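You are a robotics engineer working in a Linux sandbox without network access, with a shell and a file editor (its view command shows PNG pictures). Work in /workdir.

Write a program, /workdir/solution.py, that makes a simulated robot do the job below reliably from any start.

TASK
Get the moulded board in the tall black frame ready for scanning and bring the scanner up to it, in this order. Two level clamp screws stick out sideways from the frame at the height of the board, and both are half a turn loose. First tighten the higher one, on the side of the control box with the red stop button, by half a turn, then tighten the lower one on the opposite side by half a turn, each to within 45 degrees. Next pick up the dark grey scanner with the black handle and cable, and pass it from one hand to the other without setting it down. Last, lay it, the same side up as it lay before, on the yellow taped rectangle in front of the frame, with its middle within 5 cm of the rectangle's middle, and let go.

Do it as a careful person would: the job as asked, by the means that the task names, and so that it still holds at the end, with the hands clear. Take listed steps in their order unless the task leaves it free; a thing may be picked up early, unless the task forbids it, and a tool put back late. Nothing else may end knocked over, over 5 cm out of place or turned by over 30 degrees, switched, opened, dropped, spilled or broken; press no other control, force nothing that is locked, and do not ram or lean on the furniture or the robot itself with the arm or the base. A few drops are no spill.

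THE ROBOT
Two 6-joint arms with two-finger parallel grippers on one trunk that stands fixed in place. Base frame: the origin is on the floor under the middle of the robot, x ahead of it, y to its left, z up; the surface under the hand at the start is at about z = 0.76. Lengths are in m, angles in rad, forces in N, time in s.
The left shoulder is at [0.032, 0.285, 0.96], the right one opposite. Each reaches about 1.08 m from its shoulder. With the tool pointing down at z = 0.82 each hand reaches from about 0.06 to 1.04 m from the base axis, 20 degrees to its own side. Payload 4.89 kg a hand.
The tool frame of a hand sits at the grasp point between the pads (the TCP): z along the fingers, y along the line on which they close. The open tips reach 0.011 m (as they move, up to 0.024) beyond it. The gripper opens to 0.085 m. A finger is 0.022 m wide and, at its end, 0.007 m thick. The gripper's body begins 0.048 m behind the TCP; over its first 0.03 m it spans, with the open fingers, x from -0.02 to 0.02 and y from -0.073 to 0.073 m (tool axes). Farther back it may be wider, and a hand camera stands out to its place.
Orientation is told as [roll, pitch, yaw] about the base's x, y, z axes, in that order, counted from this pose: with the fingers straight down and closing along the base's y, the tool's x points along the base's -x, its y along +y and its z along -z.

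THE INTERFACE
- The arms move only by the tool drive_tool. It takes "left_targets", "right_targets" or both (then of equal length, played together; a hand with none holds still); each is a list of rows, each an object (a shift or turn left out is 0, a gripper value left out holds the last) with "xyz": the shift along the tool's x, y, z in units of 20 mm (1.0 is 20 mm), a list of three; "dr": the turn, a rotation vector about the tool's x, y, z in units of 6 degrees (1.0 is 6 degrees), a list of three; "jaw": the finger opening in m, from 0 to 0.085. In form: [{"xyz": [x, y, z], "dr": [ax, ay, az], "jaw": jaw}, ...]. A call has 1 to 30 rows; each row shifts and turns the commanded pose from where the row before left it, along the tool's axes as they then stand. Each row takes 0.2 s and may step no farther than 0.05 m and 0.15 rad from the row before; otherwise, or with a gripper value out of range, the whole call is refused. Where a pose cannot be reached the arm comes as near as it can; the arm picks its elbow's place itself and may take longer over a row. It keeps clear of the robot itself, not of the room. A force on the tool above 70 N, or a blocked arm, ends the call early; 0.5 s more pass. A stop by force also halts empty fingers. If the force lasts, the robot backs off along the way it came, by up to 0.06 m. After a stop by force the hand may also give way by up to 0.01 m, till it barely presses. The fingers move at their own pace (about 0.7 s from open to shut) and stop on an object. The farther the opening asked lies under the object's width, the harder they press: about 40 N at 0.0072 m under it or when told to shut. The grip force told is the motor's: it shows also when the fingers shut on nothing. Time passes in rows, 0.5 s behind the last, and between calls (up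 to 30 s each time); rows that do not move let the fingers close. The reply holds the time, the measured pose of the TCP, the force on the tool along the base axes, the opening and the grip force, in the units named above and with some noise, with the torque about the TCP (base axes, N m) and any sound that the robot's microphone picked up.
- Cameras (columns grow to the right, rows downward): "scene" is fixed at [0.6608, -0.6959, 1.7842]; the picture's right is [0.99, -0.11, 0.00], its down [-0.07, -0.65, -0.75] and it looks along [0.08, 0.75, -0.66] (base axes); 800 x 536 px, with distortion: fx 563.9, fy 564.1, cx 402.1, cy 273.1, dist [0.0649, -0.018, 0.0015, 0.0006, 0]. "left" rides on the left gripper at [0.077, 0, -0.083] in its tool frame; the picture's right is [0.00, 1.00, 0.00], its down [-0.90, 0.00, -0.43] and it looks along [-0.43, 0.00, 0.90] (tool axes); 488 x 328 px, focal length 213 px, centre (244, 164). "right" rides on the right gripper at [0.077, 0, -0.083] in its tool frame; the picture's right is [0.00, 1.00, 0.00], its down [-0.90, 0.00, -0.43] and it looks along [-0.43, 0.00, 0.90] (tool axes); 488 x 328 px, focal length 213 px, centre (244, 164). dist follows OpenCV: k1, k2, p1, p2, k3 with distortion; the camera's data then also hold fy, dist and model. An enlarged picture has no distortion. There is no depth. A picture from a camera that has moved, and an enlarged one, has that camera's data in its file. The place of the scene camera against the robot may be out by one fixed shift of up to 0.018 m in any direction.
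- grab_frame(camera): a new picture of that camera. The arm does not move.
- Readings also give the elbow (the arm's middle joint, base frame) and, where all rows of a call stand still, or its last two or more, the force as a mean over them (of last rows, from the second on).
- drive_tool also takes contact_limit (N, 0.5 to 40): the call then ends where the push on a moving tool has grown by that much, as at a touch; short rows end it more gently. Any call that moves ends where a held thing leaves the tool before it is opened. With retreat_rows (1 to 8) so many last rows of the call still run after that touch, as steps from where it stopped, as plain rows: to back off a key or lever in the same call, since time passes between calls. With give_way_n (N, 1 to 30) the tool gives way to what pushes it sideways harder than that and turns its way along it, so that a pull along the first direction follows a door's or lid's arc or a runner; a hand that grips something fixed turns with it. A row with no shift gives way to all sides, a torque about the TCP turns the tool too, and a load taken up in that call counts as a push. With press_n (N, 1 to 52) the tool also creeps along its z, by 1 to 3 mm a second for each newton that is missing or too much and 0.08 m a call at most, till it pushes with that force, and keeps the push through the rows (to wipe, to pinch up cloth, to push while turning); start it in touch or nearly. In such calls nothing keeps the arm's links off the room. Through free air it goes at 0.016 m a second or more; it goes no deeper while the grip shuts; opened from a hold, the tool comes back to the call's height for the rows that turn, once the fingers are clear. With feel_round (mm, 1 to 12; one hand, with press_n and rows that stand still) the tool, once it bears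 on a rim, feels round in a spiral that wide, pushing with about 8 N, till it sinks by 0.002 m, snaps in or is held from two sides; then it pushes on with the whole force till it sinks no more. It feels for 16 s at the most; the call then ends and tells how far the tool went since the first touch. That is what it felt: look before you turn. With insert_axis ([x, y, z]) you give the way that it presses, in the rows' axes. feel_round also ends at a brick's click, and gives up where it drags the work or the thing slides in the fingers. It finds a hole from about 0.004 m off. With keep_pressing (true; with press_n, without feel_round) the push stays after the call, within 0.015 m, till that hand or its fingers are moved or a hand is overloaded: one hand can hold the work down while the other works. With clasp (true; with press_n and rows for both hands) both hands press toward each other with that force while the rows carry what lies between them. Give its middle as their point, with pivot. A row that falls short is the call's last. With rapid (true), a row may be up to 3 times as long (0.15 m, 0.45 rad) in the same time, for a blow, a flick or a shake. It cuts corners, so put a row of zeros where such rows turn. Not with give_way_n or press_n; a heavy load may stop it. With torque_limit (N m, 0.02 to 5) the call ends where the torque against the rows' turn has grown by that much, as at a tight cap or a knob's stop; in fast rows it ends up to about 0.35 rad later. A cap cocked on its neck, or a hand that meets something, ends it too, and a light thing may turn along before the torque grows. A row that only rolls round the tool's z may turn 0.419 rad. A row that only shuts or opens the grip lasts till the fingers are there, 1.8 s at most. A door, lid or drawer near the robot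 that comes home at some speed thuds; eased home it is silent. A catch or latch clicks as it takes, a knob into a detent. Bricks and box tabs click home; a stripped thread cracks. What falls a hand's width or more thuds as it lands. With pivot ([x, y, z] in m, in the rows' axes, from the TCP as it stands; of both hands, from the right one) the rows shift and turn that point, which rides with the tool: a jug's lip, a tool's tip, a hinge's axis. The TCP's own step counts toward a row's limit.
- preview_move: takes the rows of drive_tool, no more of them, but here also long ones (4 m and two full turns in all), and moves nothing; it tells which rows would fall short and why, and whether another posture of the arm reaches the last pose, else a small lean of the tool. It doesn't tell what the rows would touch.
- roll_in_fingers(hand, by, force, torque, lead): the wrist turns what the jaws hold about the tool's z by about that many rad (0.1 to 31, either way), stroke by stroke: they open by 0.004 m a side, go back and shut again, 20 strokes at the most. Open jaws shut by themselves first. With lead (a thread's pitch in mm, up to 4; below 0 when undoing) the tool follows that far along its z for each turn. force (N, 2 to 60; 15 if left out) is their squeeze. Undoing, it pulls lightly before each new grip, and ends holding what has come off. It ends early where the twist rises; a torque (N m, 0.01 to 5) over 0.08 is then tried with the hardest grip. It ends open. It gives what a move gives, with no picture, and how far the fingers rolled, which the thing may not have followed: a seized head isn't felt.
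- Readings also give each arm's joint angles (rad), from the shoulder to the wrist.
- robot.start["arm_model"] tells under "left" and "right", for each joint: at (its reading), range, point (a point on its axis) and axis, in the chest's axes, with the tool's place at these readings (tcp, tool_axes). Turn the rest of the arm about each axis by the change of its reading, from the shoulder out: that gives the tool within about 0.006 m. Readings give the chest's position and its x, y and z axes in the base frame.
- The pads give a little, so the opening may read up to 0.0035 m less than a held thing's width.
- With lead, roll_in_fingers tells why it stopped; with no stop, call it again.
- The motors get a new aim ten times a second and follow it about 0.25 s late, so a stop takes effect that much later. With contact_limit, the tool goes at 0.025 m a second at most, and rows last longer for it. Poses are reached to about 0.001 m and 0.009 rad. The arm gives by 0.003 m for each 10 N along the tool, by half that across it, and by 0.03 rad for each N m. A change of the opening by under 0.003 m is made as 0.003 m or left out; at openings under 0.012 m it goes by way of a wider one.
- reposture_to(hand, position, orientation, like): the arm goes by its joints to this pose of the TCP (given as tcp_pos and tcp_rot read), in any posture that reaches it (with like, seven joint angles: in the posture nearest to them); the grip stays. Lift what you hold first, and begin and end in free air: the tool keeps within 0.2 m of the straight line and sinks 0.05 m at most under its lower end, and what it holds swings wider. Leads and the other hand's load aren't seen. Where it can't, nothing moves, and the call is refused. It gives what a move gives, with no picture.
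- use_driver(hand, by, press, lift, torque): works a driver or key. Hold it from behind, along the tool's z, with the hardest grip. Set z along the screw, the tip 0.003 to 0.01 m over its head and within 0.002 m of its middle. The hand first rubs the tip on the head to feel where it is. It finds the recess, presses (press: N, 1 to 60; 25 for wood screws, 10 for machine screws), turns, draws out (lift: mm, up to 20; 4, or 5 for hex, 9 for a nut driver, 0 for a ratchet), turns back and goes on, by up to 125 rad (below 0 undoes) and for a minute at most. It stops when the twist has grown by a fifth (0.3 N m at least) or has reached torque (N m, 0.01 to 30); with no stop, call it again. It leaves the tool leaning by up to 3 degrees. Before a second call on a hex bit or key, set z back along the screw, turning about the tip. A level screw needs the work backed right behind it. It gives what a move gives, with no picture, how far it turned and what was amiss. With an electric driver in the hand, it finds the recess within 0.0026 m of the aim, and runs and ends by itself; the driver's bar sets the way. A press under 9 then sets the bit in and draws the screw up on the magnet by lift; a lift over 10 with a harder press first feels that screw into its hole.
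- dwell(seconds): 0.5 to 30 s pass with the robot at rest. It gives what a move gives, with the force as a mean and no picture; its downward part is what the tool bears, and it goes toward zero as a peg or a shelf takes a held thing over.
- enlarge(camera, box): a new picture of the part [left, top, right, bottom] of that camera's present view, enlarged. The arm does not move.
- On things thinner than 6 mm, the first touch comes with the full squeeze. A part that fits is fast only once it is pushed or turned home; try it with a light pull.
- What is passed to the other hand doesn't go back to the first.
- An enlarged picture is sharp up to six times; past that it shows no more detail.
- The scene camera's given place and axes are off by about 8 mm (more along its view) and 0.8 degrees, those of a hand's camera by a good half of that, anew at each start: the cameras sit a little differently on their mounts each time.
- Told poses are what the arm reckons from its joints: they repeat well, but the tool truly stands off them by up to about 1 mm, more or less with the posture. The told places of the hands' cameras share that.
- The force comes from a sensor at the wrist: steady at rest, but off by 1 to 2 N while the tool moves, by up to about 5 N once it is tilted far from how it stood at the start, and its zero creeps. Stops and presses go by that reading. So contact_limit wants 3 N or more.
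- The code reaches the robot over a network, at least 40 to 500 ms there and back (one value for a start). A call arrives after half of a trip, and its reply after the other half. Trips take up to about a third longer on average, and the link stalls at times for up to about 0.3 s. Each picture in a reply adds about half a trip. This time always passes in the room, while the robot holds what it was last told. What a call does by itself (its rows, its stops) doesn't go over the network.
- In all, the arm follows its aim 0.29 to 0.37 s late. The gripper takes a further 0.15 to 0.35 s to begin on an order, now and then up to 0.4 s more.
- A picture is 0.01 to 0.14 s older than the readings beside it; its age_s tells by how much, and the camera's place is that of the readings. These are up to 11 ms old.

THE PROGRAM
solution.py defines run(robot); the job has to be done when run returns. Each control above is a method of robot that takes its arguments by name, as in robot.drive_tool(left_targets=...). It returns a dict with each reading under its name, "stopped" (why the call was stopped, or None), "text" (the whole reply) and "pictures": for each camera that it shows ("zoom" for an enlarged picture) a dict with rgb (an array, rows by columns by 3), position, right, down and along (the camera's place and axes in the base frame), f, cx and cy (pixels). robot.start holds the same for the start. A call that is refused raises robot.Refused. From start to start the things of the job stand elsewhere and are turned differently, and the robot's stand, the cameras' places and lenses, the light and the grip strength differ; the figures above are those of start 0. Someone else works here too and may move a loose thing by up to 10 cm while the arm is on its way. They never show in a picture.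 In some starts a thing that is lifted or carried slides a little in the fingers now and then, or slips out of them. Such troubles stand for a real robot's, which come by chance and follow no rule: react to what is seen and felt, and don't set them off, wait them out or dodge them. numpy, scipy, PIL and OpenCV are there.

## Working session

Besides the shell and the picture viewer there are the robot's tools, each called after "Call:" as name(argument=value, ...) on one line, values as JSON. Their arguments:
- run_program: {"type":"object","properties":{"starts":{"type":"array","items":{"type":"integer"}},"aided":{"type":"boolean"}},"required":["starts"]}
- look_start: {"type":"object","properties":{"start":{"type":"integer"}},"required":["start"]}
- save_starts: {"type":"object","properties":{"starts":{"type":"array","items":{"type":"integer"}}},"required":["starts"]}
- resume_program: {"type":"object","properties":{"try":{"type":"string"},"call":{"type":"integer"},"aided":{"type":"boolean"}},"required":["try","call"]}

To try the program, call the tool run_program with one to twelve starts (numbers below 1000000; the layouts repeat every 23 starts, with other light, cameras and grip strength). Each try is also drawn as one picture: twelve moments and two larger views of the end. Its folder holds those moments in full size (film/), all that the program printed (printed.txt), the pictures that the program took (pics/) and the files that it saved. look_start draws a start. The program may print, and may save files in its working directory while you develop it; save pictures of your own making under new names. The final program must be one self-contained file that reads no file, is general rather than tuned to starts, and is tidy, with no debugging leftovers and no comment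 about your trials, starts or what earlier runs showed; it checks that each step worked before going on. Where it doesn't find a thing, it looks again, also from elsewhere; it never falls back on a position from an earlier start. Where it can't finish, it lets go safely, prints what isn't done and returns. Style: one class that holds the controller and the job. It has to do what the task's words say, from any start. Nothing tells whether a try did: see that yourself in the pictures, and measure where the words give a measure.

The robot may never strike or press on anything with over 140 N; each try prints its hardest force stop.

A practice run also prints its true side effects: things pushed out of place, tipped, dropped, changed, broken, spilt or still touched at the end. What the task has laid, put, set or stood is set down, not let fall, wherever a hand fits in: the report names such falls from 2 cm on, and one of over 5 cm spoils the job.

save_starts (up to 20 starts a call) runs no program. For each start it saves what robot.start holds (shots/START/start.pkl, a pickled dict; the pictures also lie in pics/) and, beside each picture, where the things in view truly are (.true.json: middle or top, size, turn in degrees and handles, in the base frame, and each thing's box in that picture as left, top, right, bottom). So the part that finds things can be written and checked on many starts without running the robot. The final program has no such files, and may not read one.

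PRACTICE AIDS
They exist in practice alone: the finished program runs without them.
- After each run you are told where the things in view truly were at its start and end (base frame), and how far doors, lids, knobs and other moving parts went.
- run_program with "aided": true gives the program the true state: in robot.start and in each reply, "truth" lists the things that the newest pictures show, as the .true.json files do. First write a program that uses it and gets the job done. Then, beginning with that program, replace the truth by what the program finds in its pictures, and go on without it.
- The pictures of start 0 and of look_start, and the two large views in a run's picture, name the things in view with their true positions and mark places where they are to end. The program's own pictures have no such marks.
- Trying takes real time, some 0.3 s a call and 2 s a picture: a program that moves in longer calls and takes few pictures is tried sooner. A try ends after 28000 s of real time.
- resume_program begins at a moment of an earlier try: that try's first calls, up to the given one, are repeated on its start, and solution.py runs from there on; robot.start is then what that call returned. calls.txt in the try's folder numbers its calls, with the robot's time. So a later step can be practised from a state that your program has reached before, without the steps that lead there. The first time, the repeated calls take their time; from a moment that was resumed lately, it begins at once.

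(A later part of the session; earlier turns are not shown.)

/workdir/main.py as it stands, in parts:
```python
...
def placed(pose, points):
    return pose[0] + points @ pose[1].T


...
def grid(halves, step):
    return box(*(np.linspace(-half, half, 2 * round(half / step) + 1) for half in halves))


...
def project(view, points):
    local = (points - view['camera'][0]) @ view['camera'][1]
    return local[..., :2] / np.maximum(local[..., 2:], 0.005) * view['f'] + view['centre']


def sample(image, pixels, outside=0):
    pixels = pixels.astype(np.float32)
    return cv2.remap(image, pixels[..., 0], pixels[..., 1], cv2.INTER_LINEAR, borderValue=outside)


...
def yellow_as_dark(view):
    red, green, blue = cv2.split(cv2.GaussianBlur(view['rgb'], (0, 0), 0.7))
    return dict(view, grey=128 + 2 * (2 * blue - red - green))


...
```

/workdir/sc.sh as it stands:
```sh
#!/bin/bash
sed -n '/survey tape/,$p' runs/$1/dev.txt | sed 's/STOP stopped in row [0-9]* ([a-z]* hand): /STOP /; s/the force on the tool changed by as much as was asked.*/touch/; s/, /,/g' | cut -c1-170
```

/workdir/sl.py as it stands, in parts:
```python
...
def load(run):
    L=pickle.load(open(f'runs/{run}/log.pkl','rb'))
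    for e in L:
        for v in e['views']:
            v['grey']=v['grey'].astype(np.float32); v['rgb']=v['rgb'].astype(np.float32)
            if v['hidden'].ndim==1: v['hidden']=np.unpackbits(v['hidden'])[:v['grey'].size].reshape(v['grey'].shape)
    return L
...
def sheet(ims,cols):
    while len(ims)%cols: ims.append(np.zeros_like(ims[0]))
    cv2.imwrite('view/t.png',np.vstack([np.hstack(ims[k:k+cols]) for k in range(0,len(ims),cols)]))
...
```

```bash
cd /workdir && ./sc.sh 018_start9 | head -24; ./sc.sh 018_start13 | head -30; ls runs/018_start9 runs/018_start9/film
```

```text
  #33 survey tape m=0.85 [ 0.797  -0.0324  0.756 ] [0.2 0.  0. ]  1.6s 
  #34 survey scanner m=0.81 [ 0.8169 -0.128   0.7844] [131.1  -2.   -0.3]  2.5s ([0.824,-0.135,0.792],131.0,0)
  #35 look_at_lying scanner m=0.84 [ 0.8134 -0.123   0.7873] [130.9  -1.5  -0.6]  0.1s ([0.824,-0.135,0.792],131.0,0)
  #36 look_at_lying scanner m=0.56 [ 0.8171 -0.1216  0.79  ] [131.1  -1.7  -0.5]  0.1s ([0.824,-0.135,0.792],131.0,0)
245 move<pick_up r p=[0.8477,-0.0956,0.8478] F=[-0.6,-0.5,0.7] w=0.0849 g=0.1  
247 jaw<pick_up r p=[0.8477,-0.0955,0.8478] F=[-1.0,-0.7,0.4] w=0.0549 g=0.0  
251 move<pick_up r p=[0.8491,-0.0943,0.7885] F=[0.9,0.1,-0.3] w=0.0549 g=0.0  
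  #37 look_at_lying scanner m=0.39 [ 0.8201 -0.1203  0.7923] [131.   -0.5  -0.4]  0.1s ([0.824,-0.135,0.792],131.0,0)
253 jaw<pick_up r p=[0.8491,-0.0944,0.7886] F=[0.9,-0.4,0.2] w=0.0312 g=24.6  
258 move<pick_up r p=[0.8067,-0.1316,0.8926] F=[-0.1,-0.2,-11.3] w=0.0315 g=24.9  
265 move<carry r p=[0.6762,-0.0126,0.8936] F=[0.6,-0.5,-10.9] w=0.0315 g=24.2  
272 move<carry r p=[0.7024,-0.0527,0.8667] F=[2.5,-0.9,-9.2] w=0.0315 g=24.4  
275 move<carry r p=[0.7114,-0.0532,0.8424] F=[1.1,-1.0,-8.9] w=0.0315 g=24.5  
  #38 watch scanner m=0.89 [ 0.7538 -0.0424  0.8475] [-75.5   7.4   2.7]  0.2s ([0.749,-0.028,0.852],-75.0,10)
284 jaw<hand_over l p=[0.7103,0.0217,0.9954] F=[0.4,0.6,0.7] w=0.0525 g=0.1  
286 move<hand_over l p=[0.7378,-0.0187,0.9048] F=[0.4,0.2,0.8] w=0.0525 g=0.1  
290 move<hand_over l p=[0.7509,-0.0407,0.8519] F=[0.2,0.3,0.5] w=0.0525 g=0.1  
292 jaw<hand_over l p=[0.7507,-0.0412,0.8516] F=[0.6,0.5,0.4] w=0.0384 g=0.0  
295 move<hand_over l p=[0.7548,-0.0404,0.8517] F=[-1.8,-0.4,-0.3] w=0.0384 g=0.0 STOP touch
298 jaw<hand_over l p=[0.755,-0.0397,0.8518] F=[-2.6,1.5,0.3] w=0.0312 g=25.0  
300 jaw<hand_over r p=[0.7111,-0.0535,0.8416] F=[1.8,-1.2,2.1] w=0.06 g=0.2  
304 move<hand_over r p=[0.641,-0.0718,0.9237] F=[2.2,-0.9,1.2] w=0.06 g=0.1  
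306 move<carry l p=[0.783,-0.0407,0.839] F=[-0.1,0.3,-4.0] w=0.0312 g=24.7  
  #39 watch scanner m=0.57 [ 0.7802 -0.0469  0.8347] [-76.5  -3.5   0.6]  0.3s ([0.778,-0.029,0.838],-75.0,2)
  #31 survey tape m=0.70 [0.798  0.0202 0.7568] [-1.5  0.   0. ]  1.6s 
  #32 survey scanner m=0.70 [ 0.7836 -0.0429  0.789 ] [ 8.3 -1.9  0. ]  2.3s ([0.771,-0.048,0.792],9.0,0)
  #33 look_at_lying scanner m=0.88 [ 0.7857 -0.0461  0.7895] [ 9.2 -2.2  0. ]  0.1s ([0.771,-0.048,0.792],9.0,0)
  #34 look_at_lying scanner m=0.66 [ 0.7858 -0.0458  0.7905] [ 9.2 -2.3  0.1]  0.1s ([0.771,-0.048,0.792],9.0,0)
203 move<pick_up r p=[0.7923,-0.0849,0.8492] F=[-0.7,-0.1,1.0] w=0.0851 g=0.0  
205 jaw<pick_up r p=[0.7924,-0.085,0.8492] F=[-0.4,-0.1,1.1] w=0.0553 g=0.1  
209 move<pick_up r p=[0.7917,-0.087,0.7894] F=[0.4,0.2,0.4] w=0.0553 g=0.1  
  #35 look_at_lying scanner m=0.75 [ 0.7857 -0.0455  0.7903] [ 9.1 -2.1  0.5]  0.1s ([0.771,-0.048,0.792],9.0,0)
211 jaw<pick_up r p=[0.7918,-0.087,0.7896] F=[-0.3,-0.2,1.7] w=0.0317 g=20.9  
216 move<pick_up r p=[0.7835,-0.0302,0.8932] F=[-0.1,1.2,-10.1] w=0.0317 g=21.3  
223 move<carry r p=[0.6604,-0.0004,0.8942] F=[0.1,0.4,-10.1] w=0.0317 g=21.5  
228 move<carry r p=[0.713,-0.0018,0.8429] F=[0.3,1.0,-9.7] w=0.0317 g=20.9  
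  #36 watch scanner m=0.91 [0.7484 0.008  0.8418] [-74.4   1.4   1.3]  0.3s ([0.745,0.022,0.843],-74.0,2)
236 move<carry r p=[0.7177,-0.0006,0.8477] F=[-0.1,0.7,-10.1] w=0.0317 g=20.9  
  #37 watch scanner m=0.91 [0.7523 0.0084 0.8498] [-74.5   7.5   0.2]  0.3s ([0.749,0.023,0.851],-75.0,9)
240 jaw<hand_over l p=[0.716,0.0663,0.9778] F=[0.1,0.8,-1.5] w=0.0524 g=0.0  
242 move<hand_over l p=[0.7355,0.0343,0.907] F=[-0.2,0.3,-1.1] w=0.0524 g=0.1  
246 move<hand_over l p=[0.7493,0.0095,0.8538] F=[-0.4,0.6,0.0] w=0.0524 g=0.0  
248 jaw<hand_over l p=[0.7494,0.0104,0.8535] F=[-0.7,3.1,-0.4] w=0.0403 g=2.9  
250 move<hand_over l p=[0.7535,0.0098,0.8546] F=[-2.6,0.2,-0.3] w=0.0383 g=0.0  
252 jaw<hand_over l p=[0.7532,0.0107,0.8543] F=[-3.5,1.7,-1.0] w=0.0317 g=20.6  
254 jaw<hand_over r p=[0.7187,-0.0002,0.8484] F=[0.4,1.0,1.5] w=0.0605 g=0.0  
258 move<hand_over r p=[0.6398,-0.0205,0.9206] F=[1.4,0.5,0.1] w=0.0605 g=0.0  
259 move<carry l p=[0.7844,0.0118,0.8402] F=[-1.8,0.0,-5.7] w=0.0317 g=21.0  
  #38 watch scanner m=0.59 [0.782  0.0067 0.8338] [-77.2  -4.8   1. ]  0.3s ([0.78,0.023,0.838],-75.0,2)
263 move<carry l p=[0.7845,0.0132,0.8106] F=[-0.5,0.1,-5.3] w=0.0317 g=20.8  
267 move<carry l p=[0.7855,0.0129,0.7948] F=[-1.6,-1.1,-0.5] w=0.0317 g=21.0 STOP touch
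270 move<let_go r p=[0.5468,-0.0442,0.9942] F=[0.3,1.0,0.4] w=0.0605 g=0.1  
272 jaw<let_go r p=[0.5468,-0.0442,0.9942] F=[0.4,0.9,0.4] w=0.0851 g=0.1  
278 jaw<let_go l p=[0.7851,0.0137,0.7948] F=[-0.4,0.8,-0.9] w=0.0412 g=0.1  
runs/018_start9:
calls.txt
dev.txt
film
film.png
log.pkl
pics
printed.txt
solution.py

runs/018_start9/film:
00_0s.png
01_17s.png
02_42s.png
03_60s.png
04_78s.png
05_102s.png
06_126s.png
07_165s.png
08_198s.png
09_233s.png
10_297s.png
11_340s.png
```

```bash
cd /workdir && grep "survey tape" runs/01[678]_*/dev.txt | cut -c1-140; diff <(sed -n 1,727p runs/017_start10/solution.py) main.py | head -80
```

```text
runs/016_start0/dev.txt:  #31 survey tape m=0.80 [0.7892 0.0224 0.7673] [-0.6  0.   0. ]  1.1s 
runs/017_start1/dev.txt:  #31 survey tape m=0.58 [0.793  0.0291 0.7594] [1. 0. 0.]  1.1s 
runs/017_start10/dev.txt:  #31 survey tape m=0.46 [ 0.7887 -0.031   0.7568] [-0.2  0.   0. ]  1.1s 
runs/017_start15/dev.txt:  #31 survey tape m=0.49 [0.7993 0.0191 0.7604] [-4.1  0.   0. ]  1.3s 
runs/017_start3/dev.txt:  #31 survey tape m=0.51 [0.7962 0.0177 0.7662] [0.3 0.  0. ]  1.2s 
runs/017_start6/dev.txt:  #33 survey tape m=0.52 [0.7967 0.015  0.755 ] [-0.1  0.   0. ]  1.2s 
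runs/017_start9/dev.txt:  #37 survey tape m=0.60 [ 0.7929 -0.0263  0.7563] [0.8 0.  0. ]  1.3s 
runs/018_start11/dev.txt:  #31 survey tape m=0.94 [0.7981 0.0164 0.7629] [-0.5  0.   0. ]  1.5s 
runs/018_start13/dev.txt:  #31 survey tape m=0.70 [0.798  0.0202 0.7568] [-1.5  0.   0. ]  1.6s 
runs/018_start14/dev.txt:  #31 survey tape m=0.65 [0.7981 0.0196 0.7603] [-0.1  0.   0. ]  1.9s 
runs/018_start16/dev.txt:  #31 survey tape m=0.99 [0.7968 0.0206 0.7575] [0.4 0.  0. ]  1.8s 
runs/018_start19/dev.txt:  #31 survey tape m=0.81 [ 0.7947 -0.0326  0.7591] [-0.1  0.   0. ]  1.7s 
runs/018_start2/dev.txt:  #31 survey tape m=0.70 [0.7986 0.0198 0.757 ] [-0.6  0.   0. ]  1.8s 
runs/018_start20/dev.txt:  #31 survey tape m=0.92 [0.7949 0.0662 0.7586] [0.3 0.  0. ]  1.3s 
runs/018_start22/dev.txt:  #31 survey tape m=0.60 [ 0.8022 -0.03    0.7566] [0.7 0.  0. ]  1.6s 
runs/018_start4/dev.txt:  #31 survey tape m=1.00 [0.796  0.0195 0.7591] [-0.3  0.   0. ]  1.3s 
runs/018_start5/dev.txt:  #31 survey tape m=0.82 [0.7974 0.024  0.7623] [0.3 0.  0. ]  1.7s 
runs/018_start7/dev.txt:  #31 survey tape m=1.00 [0.7966 0.021  0.7613] [-0.1  0.   0. ]  1.7s 
runs/018_start9/dev.txt:  #33 survey tape m=0.85 [ 0.797  -0.0324  0.756 ] [0.2 0.  0. ]  1.6s 
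126,127c126,127
< TAPE = (mirrored(box((0.098, 0.11), (-0.125, 0.125), [0]), X)
<         + mirrored(box((-0.11, 0.11), (0.113, 0.125), [0]), Y))
---
> TAPE = (mirrored(box((0.103, 0.117), (-0.132, 0.132), [0]), X)
>         + mirrored(box((-0.117, 0.117), (0.118, 0.132), [0]), Y))
272c272
<     return dict(view, grey=128 + 2 * blue - red - green)
---
>     return dict(view, grey=128 + 2 * (2 * blue - red - green))
467c467,471
<     def stroke(self, hand, screw, start, degrees, socket):
---
>     def swing(self, hand, degrees):
>         """Turn the hand clockwise about the screw between its pads."""
>         self.drive({hand: [{'dr': [-degrees / 10 / 6, 0, 0]}] * 10 + [{}]}, pivot=[0, 0, self.HEAD_AHEAD])
> 
>     def stroke(self, hand, screw, degrees, socket):
473c477
<         self.drive({hand: [{'dr': [-degrees / 10 / 6, 0, 0]}] * 10 + [{}]}, pivot=[0, 0, self.HEAD_AHEAD])
---
>         self.swing(hand, degrees)
477c481
<         self.move(hand, start)
---
>         self.swing(hand, -turn)
499c503
<                 turn, socket = self.stroke(hand, screw, start, degrees, socket)
---
>                 turn, socket = self.stroke(hand, screw, degrees, socket)
540c544
<                 grid((0.2, 0.25, 0), 0.008), 0.006, [0.01, 0.01, 0, 0, 0, 0.05], 0.3)
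---
>                 grid((0.2, 0.25, 0), 0.008), 0.006, [0.01, 0.01, 0, 0, 0, 0.05], 0.45)
549,550c553,554
<     def look_at_lying(self, hand, expected):
<         """The scanner as a hand sees it from close above, also if it has been moved a little."""
---
>     def look_at_lying(self, hand, expected, least):
>         """The scanner as a hand sees it from close above, also if it has been moved meanwhile."""
553c557,558
<         return (find(views, SCANNER, [expected], grid((0.012, 0.012, 0), 0.003), 0.004, slack, 0.6)
---
>         return (find(views, SCANNER, [shifted(expected, shift) for shift in grid((0.008, 0.008, 0), 0.004)],
>                      grid((0.002, 0.002, 0), 0.002), 0.003, slack, least + 0.1)
555c560
<                         grid((0.14, 0.14, 0), 0.008), 0.007, slack, 0.5))
---
>                         grid((0.14, 0.14, 0), 0.008), 0.007, slack, least))
569c574
<             expected, scanner = scanner, self.look_at_lying(hand, scanner)
---
>             expected, scanner = scanner, self.look_at_lying(hand, scanner, 0.5 if height > 0.1 else 0.4)
586c591
<         still = self.look_at_lying(hand, scanner)
---
>         still = self.look_at_lying(hand, scanner, 0.25)
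723,727d727
< 
< # ---- development harness
< import pickle as _pk, time as _tm
< np.set_printoptions(precision=4,suppress=True,linewidth=200)
< _LOG=[]; _OUT=open('dev.txt','w'); _T={}
```

View /workdir/runs/018_start9/film.png

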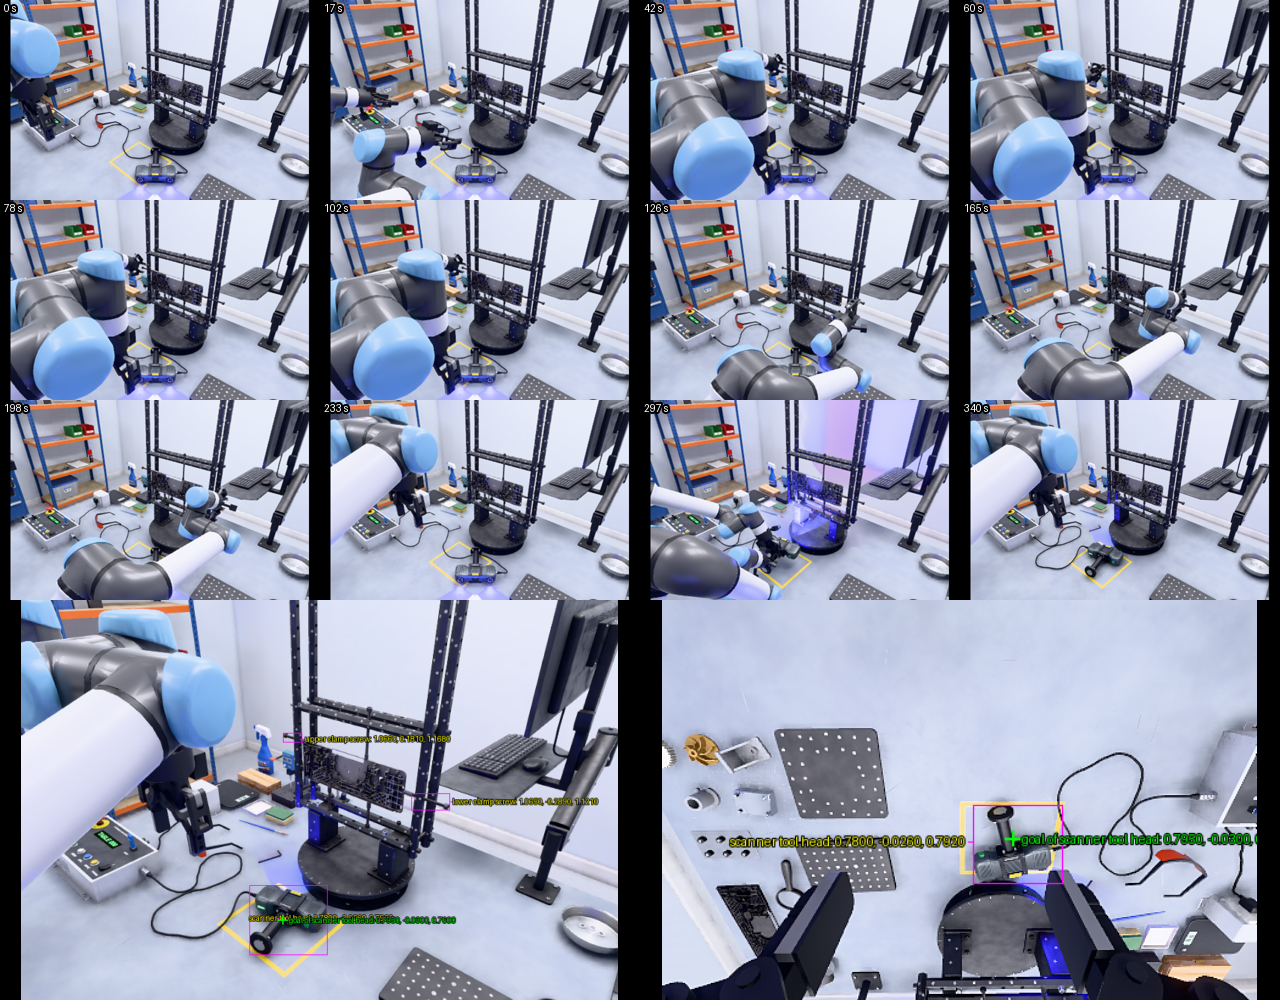

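```bash
cd /workdir && cat > ev.py <<'E'
import re,glob,sys
for f in sorted(g for p in sys.argv[1:] for g in glob.glob(f'runs/{p}_*/dev.txt')):
    seq=[]
    for l in open(f):
        m=re.match(r'\s+#\d+ (\S+) scanner m=([\d.]+) \[([^\]]*)\] \[([^\]]*)\]',l)
        if m:
            p=[float(x) for x in m[3].split()]; a=[float(x) for x in m[4].split()]
            seq.append(f"{m[1][0]}{m[2][1:]}{'!' if 'NONE' in l else ''}({p[0]:.2f},{p[1]:.2f},{a[0]:.0f}"+(f",p{a[1]:.0f}" if m[1]=='watch' else '')+")")
        if 'left the tool' in l: seq.append('SLIP@'+l.split()[1])
        elif 'STOP' in l and 'changed by as much' not in l: seq.append('STOP@'+l.split()[1]+l.split('STOP')[1][:70])
        if 'sound' in l or 'heard' in l: seq.append('SND')
    print(f.split('/')[1],' '.join(seq))
E
python3 ev.py 017 018 | cut -c1-420
```

```text
017_start1 s.85(0.61,-0.08,-178) l.86(0.61,-0.08,-178) l.73(0.61,-0.08,-178) l.76(0.61,-0.08,-178) w.83(0.74,0.02,-75,p10) w.71(0.78,0.02,-76,p-4) s.76(0.78,0.02,-74)
017_start10 s.86(0.50,-0.00,-96) l.83(0.50,-0.01,-96) l.67(0.50,-0.01,-96) l.67(0.50,-0.01,-96) SLIP@move<pick_up s.88(0.50,-0.00,-96) l.85(0.50,-0.01,-96) l.67(0.50,-0.01,-96) l.65(0.50,-0.01,-96) w.82(0.74,-0.04,-105,p10) w.62(0.77,-0.03,-104,p-4) s.82(0.77,-0.03,-103)
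017_start15 s.56(0.82,-0.05,49) l.23!(0.84,-0.06,51) l.90(0.83,-0.05,60) l.86(0.83,-0.05,60) l.66(0.83,-0.05,60) l.68(0.83,-0.05,60) w.81(0.75,0.01,-74,p7) w.63(0.78,0.01,-76,p-5) s.75(0.79,0.01,-76)
017_start3 s.87(0.56,0.02,-28) l.84(0.55,0.02,-28) l.72(0.55,0.02,-28) l.77(0.55,0.02,-28) w.73(0.75,0.01,-75,p11) w.73(0.78,0.00,-77,p-5) s.72(0.79,0.00,-76)
017_start6 s.66(0.54,0.04,161) l.84(0.54,0.03,161) l.70(0.54,0.03,161) l.73(0.54,0.03,161) w.88(0.74,0.02,-105,p-1) w.89(0.75,0.01,-105,p8) w.67(0.78,0.01,-104,p-4) s.70(0.78,0.01,-105)
017_start9 s.82(0.82,-0.13,131) l.85(0.81,-0.12,131) l.64(0.81,-0.12,131) l.35!(0.82,-0.12,131) l.36!(0.82,-0.12,130) s.79(0.82,-0.13,131) l.85(0.81,-0.12,131) l.55!(0.82,-0.12,131) l.65(0.81,-0.12,131) l.36!(0.82,-0.12,131) l.38!(0.82,-0.12,130) s.82(0.82,-0.13,131) l.84(0.81,-0.12,131) l.59!(0.82,-0.12,131) l.66(0.81,-0.12,131) l.34!(0.82,-0.12,131) l.33!(0.82,-0.12,130) s.82(0.82,-0.13,131) l.85(0.81,-0.12,131) l.
018_start11 s.87(0.57,-0.12,-132) l.85(0.56,-0.12,-132) l.64(0.56,-0.12,-132) l.61(0.56,-0.12,-132) w.91(0.75,0.01,-76,p10) w.65(0.78,0.00,-76,p-2) s.76(0.79,0.00,-76)
018_start13 s.70(0.78,-0.04,8) l.88(0.79,-0.05,9) l.66(0.79,-0.05,9) l.75(0.79,-0.05,9) w.91(0.75,0.01,-74,p1) w.91(0.75,0.01,-74,p8) w.59(0.78,0.01,-77,p-5) s.71(0.78,0.01,-73)
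018_start14 s.85(0.44,-0.04,-78) l.80(0.44,-0.04,-78) l.67(0.44,-0.04,-78) l.70(0.44,-0.04,-78) w.85(0.75,0.01,-75,p10) w.62(0.78,0.01,-75,p-2) s.70(0.78,0.01,-75)
018_start16 s.87(0.53,0.06,-72) l.85(0.53,0.06,-71) l.65(0.53,0.06,-72) l.75(0.53,0.06,-72) SLIP@move<pick_up s.88(0.53,0.06,-71) l.85(0.53,0.06,-71) l.67(0.53,0.06,-71) l.75(0.53,0.06,-71) w.91(0.75,0.02,-105,p10) w.67(0.78,0.02,-104,p-3) s.84(0.78,0.02,-104)
018_start19 s.82(0.72,-0.10,46) l.87(0.72,-0.10,46) l.72(0.72,-0.10,46) l.81(0.72,-0.10,46) w.87(0.75,-0.04,-75,p8) w.68(0.78,-0.04,-75,p-2) s.76(0.78,-0.05,-75)
018_start2 s.78(0.70,0.03,6) l.86(0.70,0.03,6) l.66(0.70,0.03,6) l.76(0.70,0.03,6) w.89(0.75,0.01,-75,p9) w.66(0.78,0.01,-75,p-2) s.68(0.78,0.01,-76)
018_start20 s.86(0.54,-0.03,-111) l.90(0.54,-0.03,-111) l.74(0.54,-0.03,-112) l.75(0.54,-0.03,-112) w.94(0.75,0.06,-75,p8) w.68(0.78,0.05,-76,p-3) s.79(0.78,0.05,-76)
018_start22 s.72(0.72,-0.05,81) l.88(0.72,-0.05,81) l.71(0.72,-0.05,81) l.85(0.72,-0.05,81) w.80(0.75,-0.04,-75,p9) w.52(0.79,-0.04,-76,p-1) s.76(0.79,-0.04,-75)
018_start4 s.85(0.56,0.04,87) l.90(0.56,0.03,87) l.81(0.56,0.03,87) l.80(0.56,0.03,87) w.84(0.75,0.02,-105,p8) w.64(0.78,0.02,-106,p-2) s.77(0.78,0.02,-104)
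018_start5 s.82(0.57,0.04,104) l.86(0.57,0.03,105) l.71(0.57,0.03,105) l.64(0.57,0.04,105) w.88(0.75,0.02,-104,p10) w.65(0.78,0.02,-104,p-4) s.86(0.78,0.02,-104)
018_start7 s.88(0.46,-0.08,-154) l.84(0.46,-0.08,-154) l.64(0.46,-0.08,-154) l.70(0.46,-0.08,-154) w.84(0.75,0.01,-75,p10) w.70(0.78,0.01,-76,p-4) s.76(0.78,0.01,-75)
018_start9 s.81(0.82,-0.13,131) l.84(0.81,-0.12,131) l.56(0.82,-0.12,131) l.39(0.82,-0.12,131) w.89(0.75,-0.04,-76,p7) w.57(0.78,-0.05,-76,p-4) s.82(0.79,-0.04,-75)
```

```bash
cd /workdir && ./sc.sh 017_start15 | head -12; cat sl.py; python3 sl.py 2 1.3 017_start15:32; python3 - <<'E'
import json,glob
for s in range(23):
    fs=glob.glob(f'shots/{s}/pics/*scene*.true.json')
    if not fs: print(s,'none'); continue
    T={}
    for f in glob.glob(f'shots/{s}/pics/*.true.json'):
        d=json.load(open(f)); d=d if isinstance(d,list) else d.get('things',d)
        for t in d: T[t['name']]=t
    sc=T.get('scanner tool head',{}); g=[v for k,v in T.items() if 'goal' in k]
    print(s,sc.get('centre'),sc.get('yaw'),sc.get('tilt'),[x.get('centre') or x for x in g][:1], T.get('upper clamp screw',{}).get('centre'),T.get('lower clamp screw',{}).get('centre'))
E
```

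```text
  #31 survey tape m=0.49 [0.7993 0.0191 0.7604] [-4.1  0.   0. ]  1.3s 
  #32 survey scanner m=0.56 [ 0.824  -0.0518  0.7885] [48.9 -2.   0.1]  1.7s ([0.828,-0.063,0.792],60.0,0)
  #33 look_at_lying scanner m=0.23 [ 0.8366 -0.0615  0.7887] [50.6 -2.   0.3] NONE 0.0s ([0.828,-0.063,0.792],60.0,0)
  #34 look_at_lying scanner m=0.90 [ 0.8336 -0.0493  0.7882] [60.2 -1.6 -0.3]  0.5s ([0.828,-0.063,0.792],60.0,0)
  #35 look_at_lying scanner m=0.86 [ 0.8338 -0.0499  0.7886] [60.2 -1.7 -0.3]  0.0s ([0.828,-0.063,0.792],60.0,0)
  #36 look_at_lying scanner m=0.66 [ 0.8343 -0.0503  0.789 ] [60.2 -1.7 -0.3]  0.0s ([0.828,-0.063,0.792],60.0,0)
184 move<pick_up r p=[0.8691,-0.0696,0.8471] F=[-0.1,-0.5,0.3] w=0.0852 g=0.1  
186 jaw<pick_up r p=[0.8697,-0.0703,0.8474] F=[-0.2,-0.1,0.4] w=0.0553 g=0.0  
190 move<pick_up r p=[0.8703,-0.071,0.7868] F=[-0.1,-0.7,0.6] w=0.0553 g=0.0  
  #37 look_at_lying scanner m=0.68 [ 0.8348 -0.0507  0.7891] [60.  -1.4 -0.5]  0.0s ([0.828,-0.063,0.792],60.0,0)
192 jaw<pick_up r p=[0.8704,-0.0709,0.787] F=[-0.7,-1.8,1.8] w=0.0313 g=38.9  
196 move<pick_up r p=[0.8215,-0.0425,0.8915] F=[-0.2,0.4,-10.8] w=0.0316 g=39.0  
# sl.py cols scale run:idx[,idx..] ...
import sys,pickle,cv2,numpy as np
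import main as m
def load(run):
    L=pickle.load(open(f'runs/{run}/log.pkl','rb'))
    for e in L:
        for v in e['views']:
            v['grey']=v['grey'].astype(np.float32); v['rgb']=v['rgb'].astype(np.float32)
            if v['hidden'].ndim==1: v['hidden']=np.unpackbits(v['hidden'])[:v['grey'].size].reshape(v['grey'].shape)
    return L
def draw(v,shape,pose,sc=1,text=''):
    im=cv2.resize(v['rgb'][:,:,::-1],(int(488*sc),int(328*sc)),interpolation=cv2.INTER_AREA).clip(0,255); im=(255*(im/255)**0.75).astype(np.uint8)
    cs,_=cv2.findContours(cv2.resize(v['hidden'],im.shape[1::-1],interpolation=cv2.INTER_NEAREST),cv2.RETR_LIST,cv2.CHAIN_APPROX_NONE); cv2.drawContours(im,cs,-1,(0,200,0),1)
    if shape is not None:
        for u in (m.project(v,m.outline(v,shape,pose)[0])+0.5)*sc-0.5: cv2.circle(im,tuple(np.round(u*4).astype(int)),2,(0,0,255),-1,shift=2)
    cv2.putText(im,text,(4,14),0,0.45,(0,0,255),1); return im
def sheet(ims,cols):
    while len(ims)%cols: ims.append(np.zeros_like(ims[0]))
    cv2.imwrite('view/t.png',np.vstack([np.hstack(ims[k:k+cols]) for k in range(0,len(ims),cols)]))
if __name__=='__main__':
    ims=[]
    for a in sys.argv[3:]:
        r,ks=a.split(':'); L=load(r)
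        for k in ks.split(','):
            e=L[int(k)]; ims+=[draw(v,e.get('shape'),e['pose'],float(sys.argv[2]),f'{r} #{k}') for v in e['views']]
    sheet(ims,int(sys.argv[1]))
0 [0.625, -0.045, 0.792] 72.0 0 [] [1.066, 0.232, 1.168] [1.065, -0.24, 1.121]
1 [0.621, -0.076, 0.792] -178.0 0 [] [1.066, 0.232, 1.168] [1.065, -0.24, 1.121]
2 [0.682, 0.025, 0.792] 6.0 0 [] [1.066, 0.232, 1.168] [1.065, -0.24, 1.121]
3 [0.538, 0.03, 0.792] -27.0 0 [] [1.066, 0.232, 1.168] [1.066, -0.24, 1.121]
4 [0.558, 0.02, 0.792] 88.0 0 [] [1.066, 0.232, 1.168] [1.065, -0.24, 1.121]
5 [0.578, 0.02, 0.792] 105.0 0 [] [1.066, 0.232, 1.168] [1.065, -0.24, 1.121]
6 [0.554, 0.031, 0.792] 161.0 0 [] [1.066, 0.232, 1.168] [1.065, -0.24, 1.121]
7 [0.472, -0.076, 0.792] -154.0 0 [] [1.066, 0.232, 1.168] [1.065, -0.24, 1.121]
8 [0.645, 0.035, 0.792] 58.0 0 [] [1.066, 0.232, 1.168] [1.066, -0.24, 1.121]
9 [0.824, -0.135, 0.792] 131.0 0 [] [1.066, 0.182, 1.168] [1.065, -0.29, 1.121]
10 [0.5, 0.008, 0.792] -96.0 0 [] [1.066, 0.182, 1.168] [1.066, -0.29, 1.121]
11 [0.574, -0.109, 0.792] -131.0 0 [] [1.066, 0.232, 1.168] [1.065, -0.24, 1.121]
12 [0.552, -0.084, 0.792] 65.0 0 [] [1.066, 0.232, 1.168] [1.065, -0.24, 1.121]
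13 [0.771, -0.048, 0.792] 9.0 0 [] [1.066, 0.232, 1.168] [1.066, -0.24, 1.121]
14 [0.437, -0.023, 0.792] -78.0 0 [] [1.066, 0.232, 1.168] [1.065, -0.24, 1.121]
15 [0.828, -0.063, 0.792] 60.0 0 [] [1.066, 0.232, 1.168] [1.066, -0.24, 1.121]
16 [0.525, 0.075, 0.792] -72.0 0 [] [1.066, 0.232, 1.168] [1.066, -0.24, 1.121]
17 [0.579, -0.051, 0.792] 30.0 0 [] [1.066, 0.232, 1.168] [1.065, -0.24, 1.121]
18 [0.557, -0.039, 0.792] -139.0 0 [] [1.066, 0.232, 1.168] [1.065, -0.24, 1.121]
19 [0.714, -0.11, 0.792] 46.0 0 [] [1.066, 0.182, 1.168] [1.065, -0.29, 1.121]
20 [0.544, -0.017, 0.792] -111.0 0 [] [1.066, 0.282, 1.168] [1.065, -0.19, 1.121]
21 [0.472, -0.111, 0.792] -138.0 0 [] [1.066, 0.232, 1.168] [1.065, -0.24, 1.121]
22 [0.717, -0.069, 0.792] 80.0 0 [] [1.066, 0.182, 1.168] [1.066, -0.29, 1.121]
```

View /workdir/view/t.png

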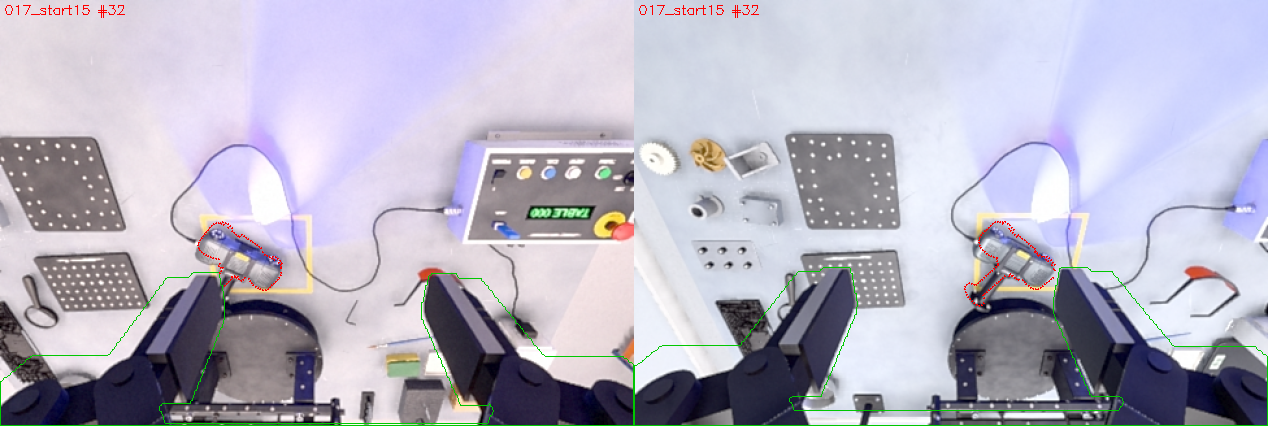

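```bash
cd /workdir && cat > t7.py <<'E'
from sl import *
import glob
ims=[]
for r in ['018_start9','018_start13','018_start16','018_start22','018_start2','018_start5']:
    L=[e for e in load(r) if e['who']=='survey' and e['name']=='scanner']
    for e in (L[0],L[-1]):
        for v in e['views']:
            xs,ys=np.meshgrid(np.arange(-0.13,0.13,0.001),np.arange(0.11,-0.03,-0.001))
            P=np.dstack([xs,ys,xs*0+0.026])
            im=m.sample(v['rgb'],m.project(v,m.placed(e['pose'],P)))[:,:,::-1].astype(np.uint8).copy()
            ims.append(im)
sheet(ims,4)
E
python3 t7.py
```

```text
(no output)
```

View /workdir/view/t.png

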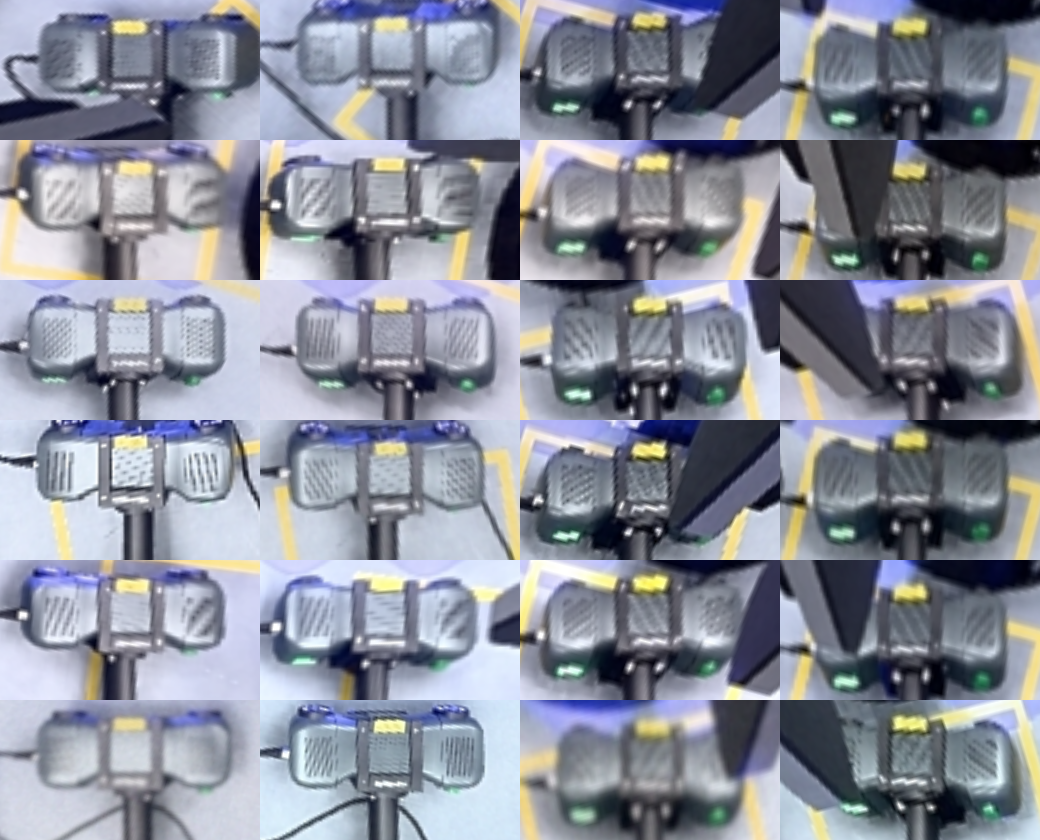

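```bash
cd /workdir && cp main.py main_018.py && cat > t8.py <<'E'
from sl import *
import glob
for r in sorted(glob.glob('runs/01[78]_*')):
    r=r.split('/')[1]
    L=[e for e in load(r) if e['who']=='survey' and e['name']=='scanner']
    out=[]
    for e in (L[0],L[-1]):
        for c in ([0,0.082,0.026],[0,0.035,0.026]):
            vals=[]
            for v in e['views']:
                g=m.yellow_as_dark(v)['grey']
                P=m.grid((0.01,0.005,0),0.001)
                a,b=m.sample(g,m.project(v,m.placed(e['pose'],np.array([P+c,P+[0,0.055,0.026]]))))
                vals.append(int(np.median(b)-a.min()))
            out.append(vals)
    print(r,out)
E
python3 t8.py; cat ed.py
```

```text
017_start1 [[400, 317], [60, 43], [468, 440], [36, 38]]
017_start10 [[278, 326], [0, 42], [514, 530], [24, 21]]
017_start15 [[397, 466], [0, 10], [574, 505], [21, 13]]
017_start3 [[321, 372], [33, 42], [410, 473], [13, 23]]
017_start6 [[412, 431], [46, 60], [274, 500], [22, 24]]
017_start9 [[513, 383], [27, 40], [490, 389], [27, 42]]
018_start11 [[340, 328], [44, 35], [486, 440], [7, 24]]
018_start13 [[363, 440], [14, 27], [431, 390], [33, 8]]
018_start14 [[270, 288], [27, 62], [431, 489], [28, 36]]
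018_start16 [[347, 383], [39, 39], [449, 418], [27, 29]]
018_start19 [[359, 421], [20, 21], [437, 475], [17, 16]]
018_start2 [[454, 490], [43, 68], [635, 490], [32, 6]]
018_start20 [[334, 330], [37, 60], [470, 415], [20, 52]]
018_start22 [[417, 396], [55, 32], [490, 452], [18, 26]]
018_start4 [[361, 392], [23, 23], [428, 476], [12, 18]]
018_start5 [[336, 404], [35, 45], [392, 467], [20, 31]]
018_start7 [[355, 290], [58, 39], [464, 318], [25, 20]]
018_start9 [[508, 398], [23, 52], [432, 478], [16, 20]]
s=open('main.py').read()
def rep(a,b):
    global s
    assert s.count(a)==1,(s.count(a),a); s=s.replace(a,b); open('main.py','w').write(s)
def block(a,b,new):
    global s
    i=s.index(a); j=s.index(b,i); s=s[:i]+new+s[j:]; open('main.py','w').write(s)
```

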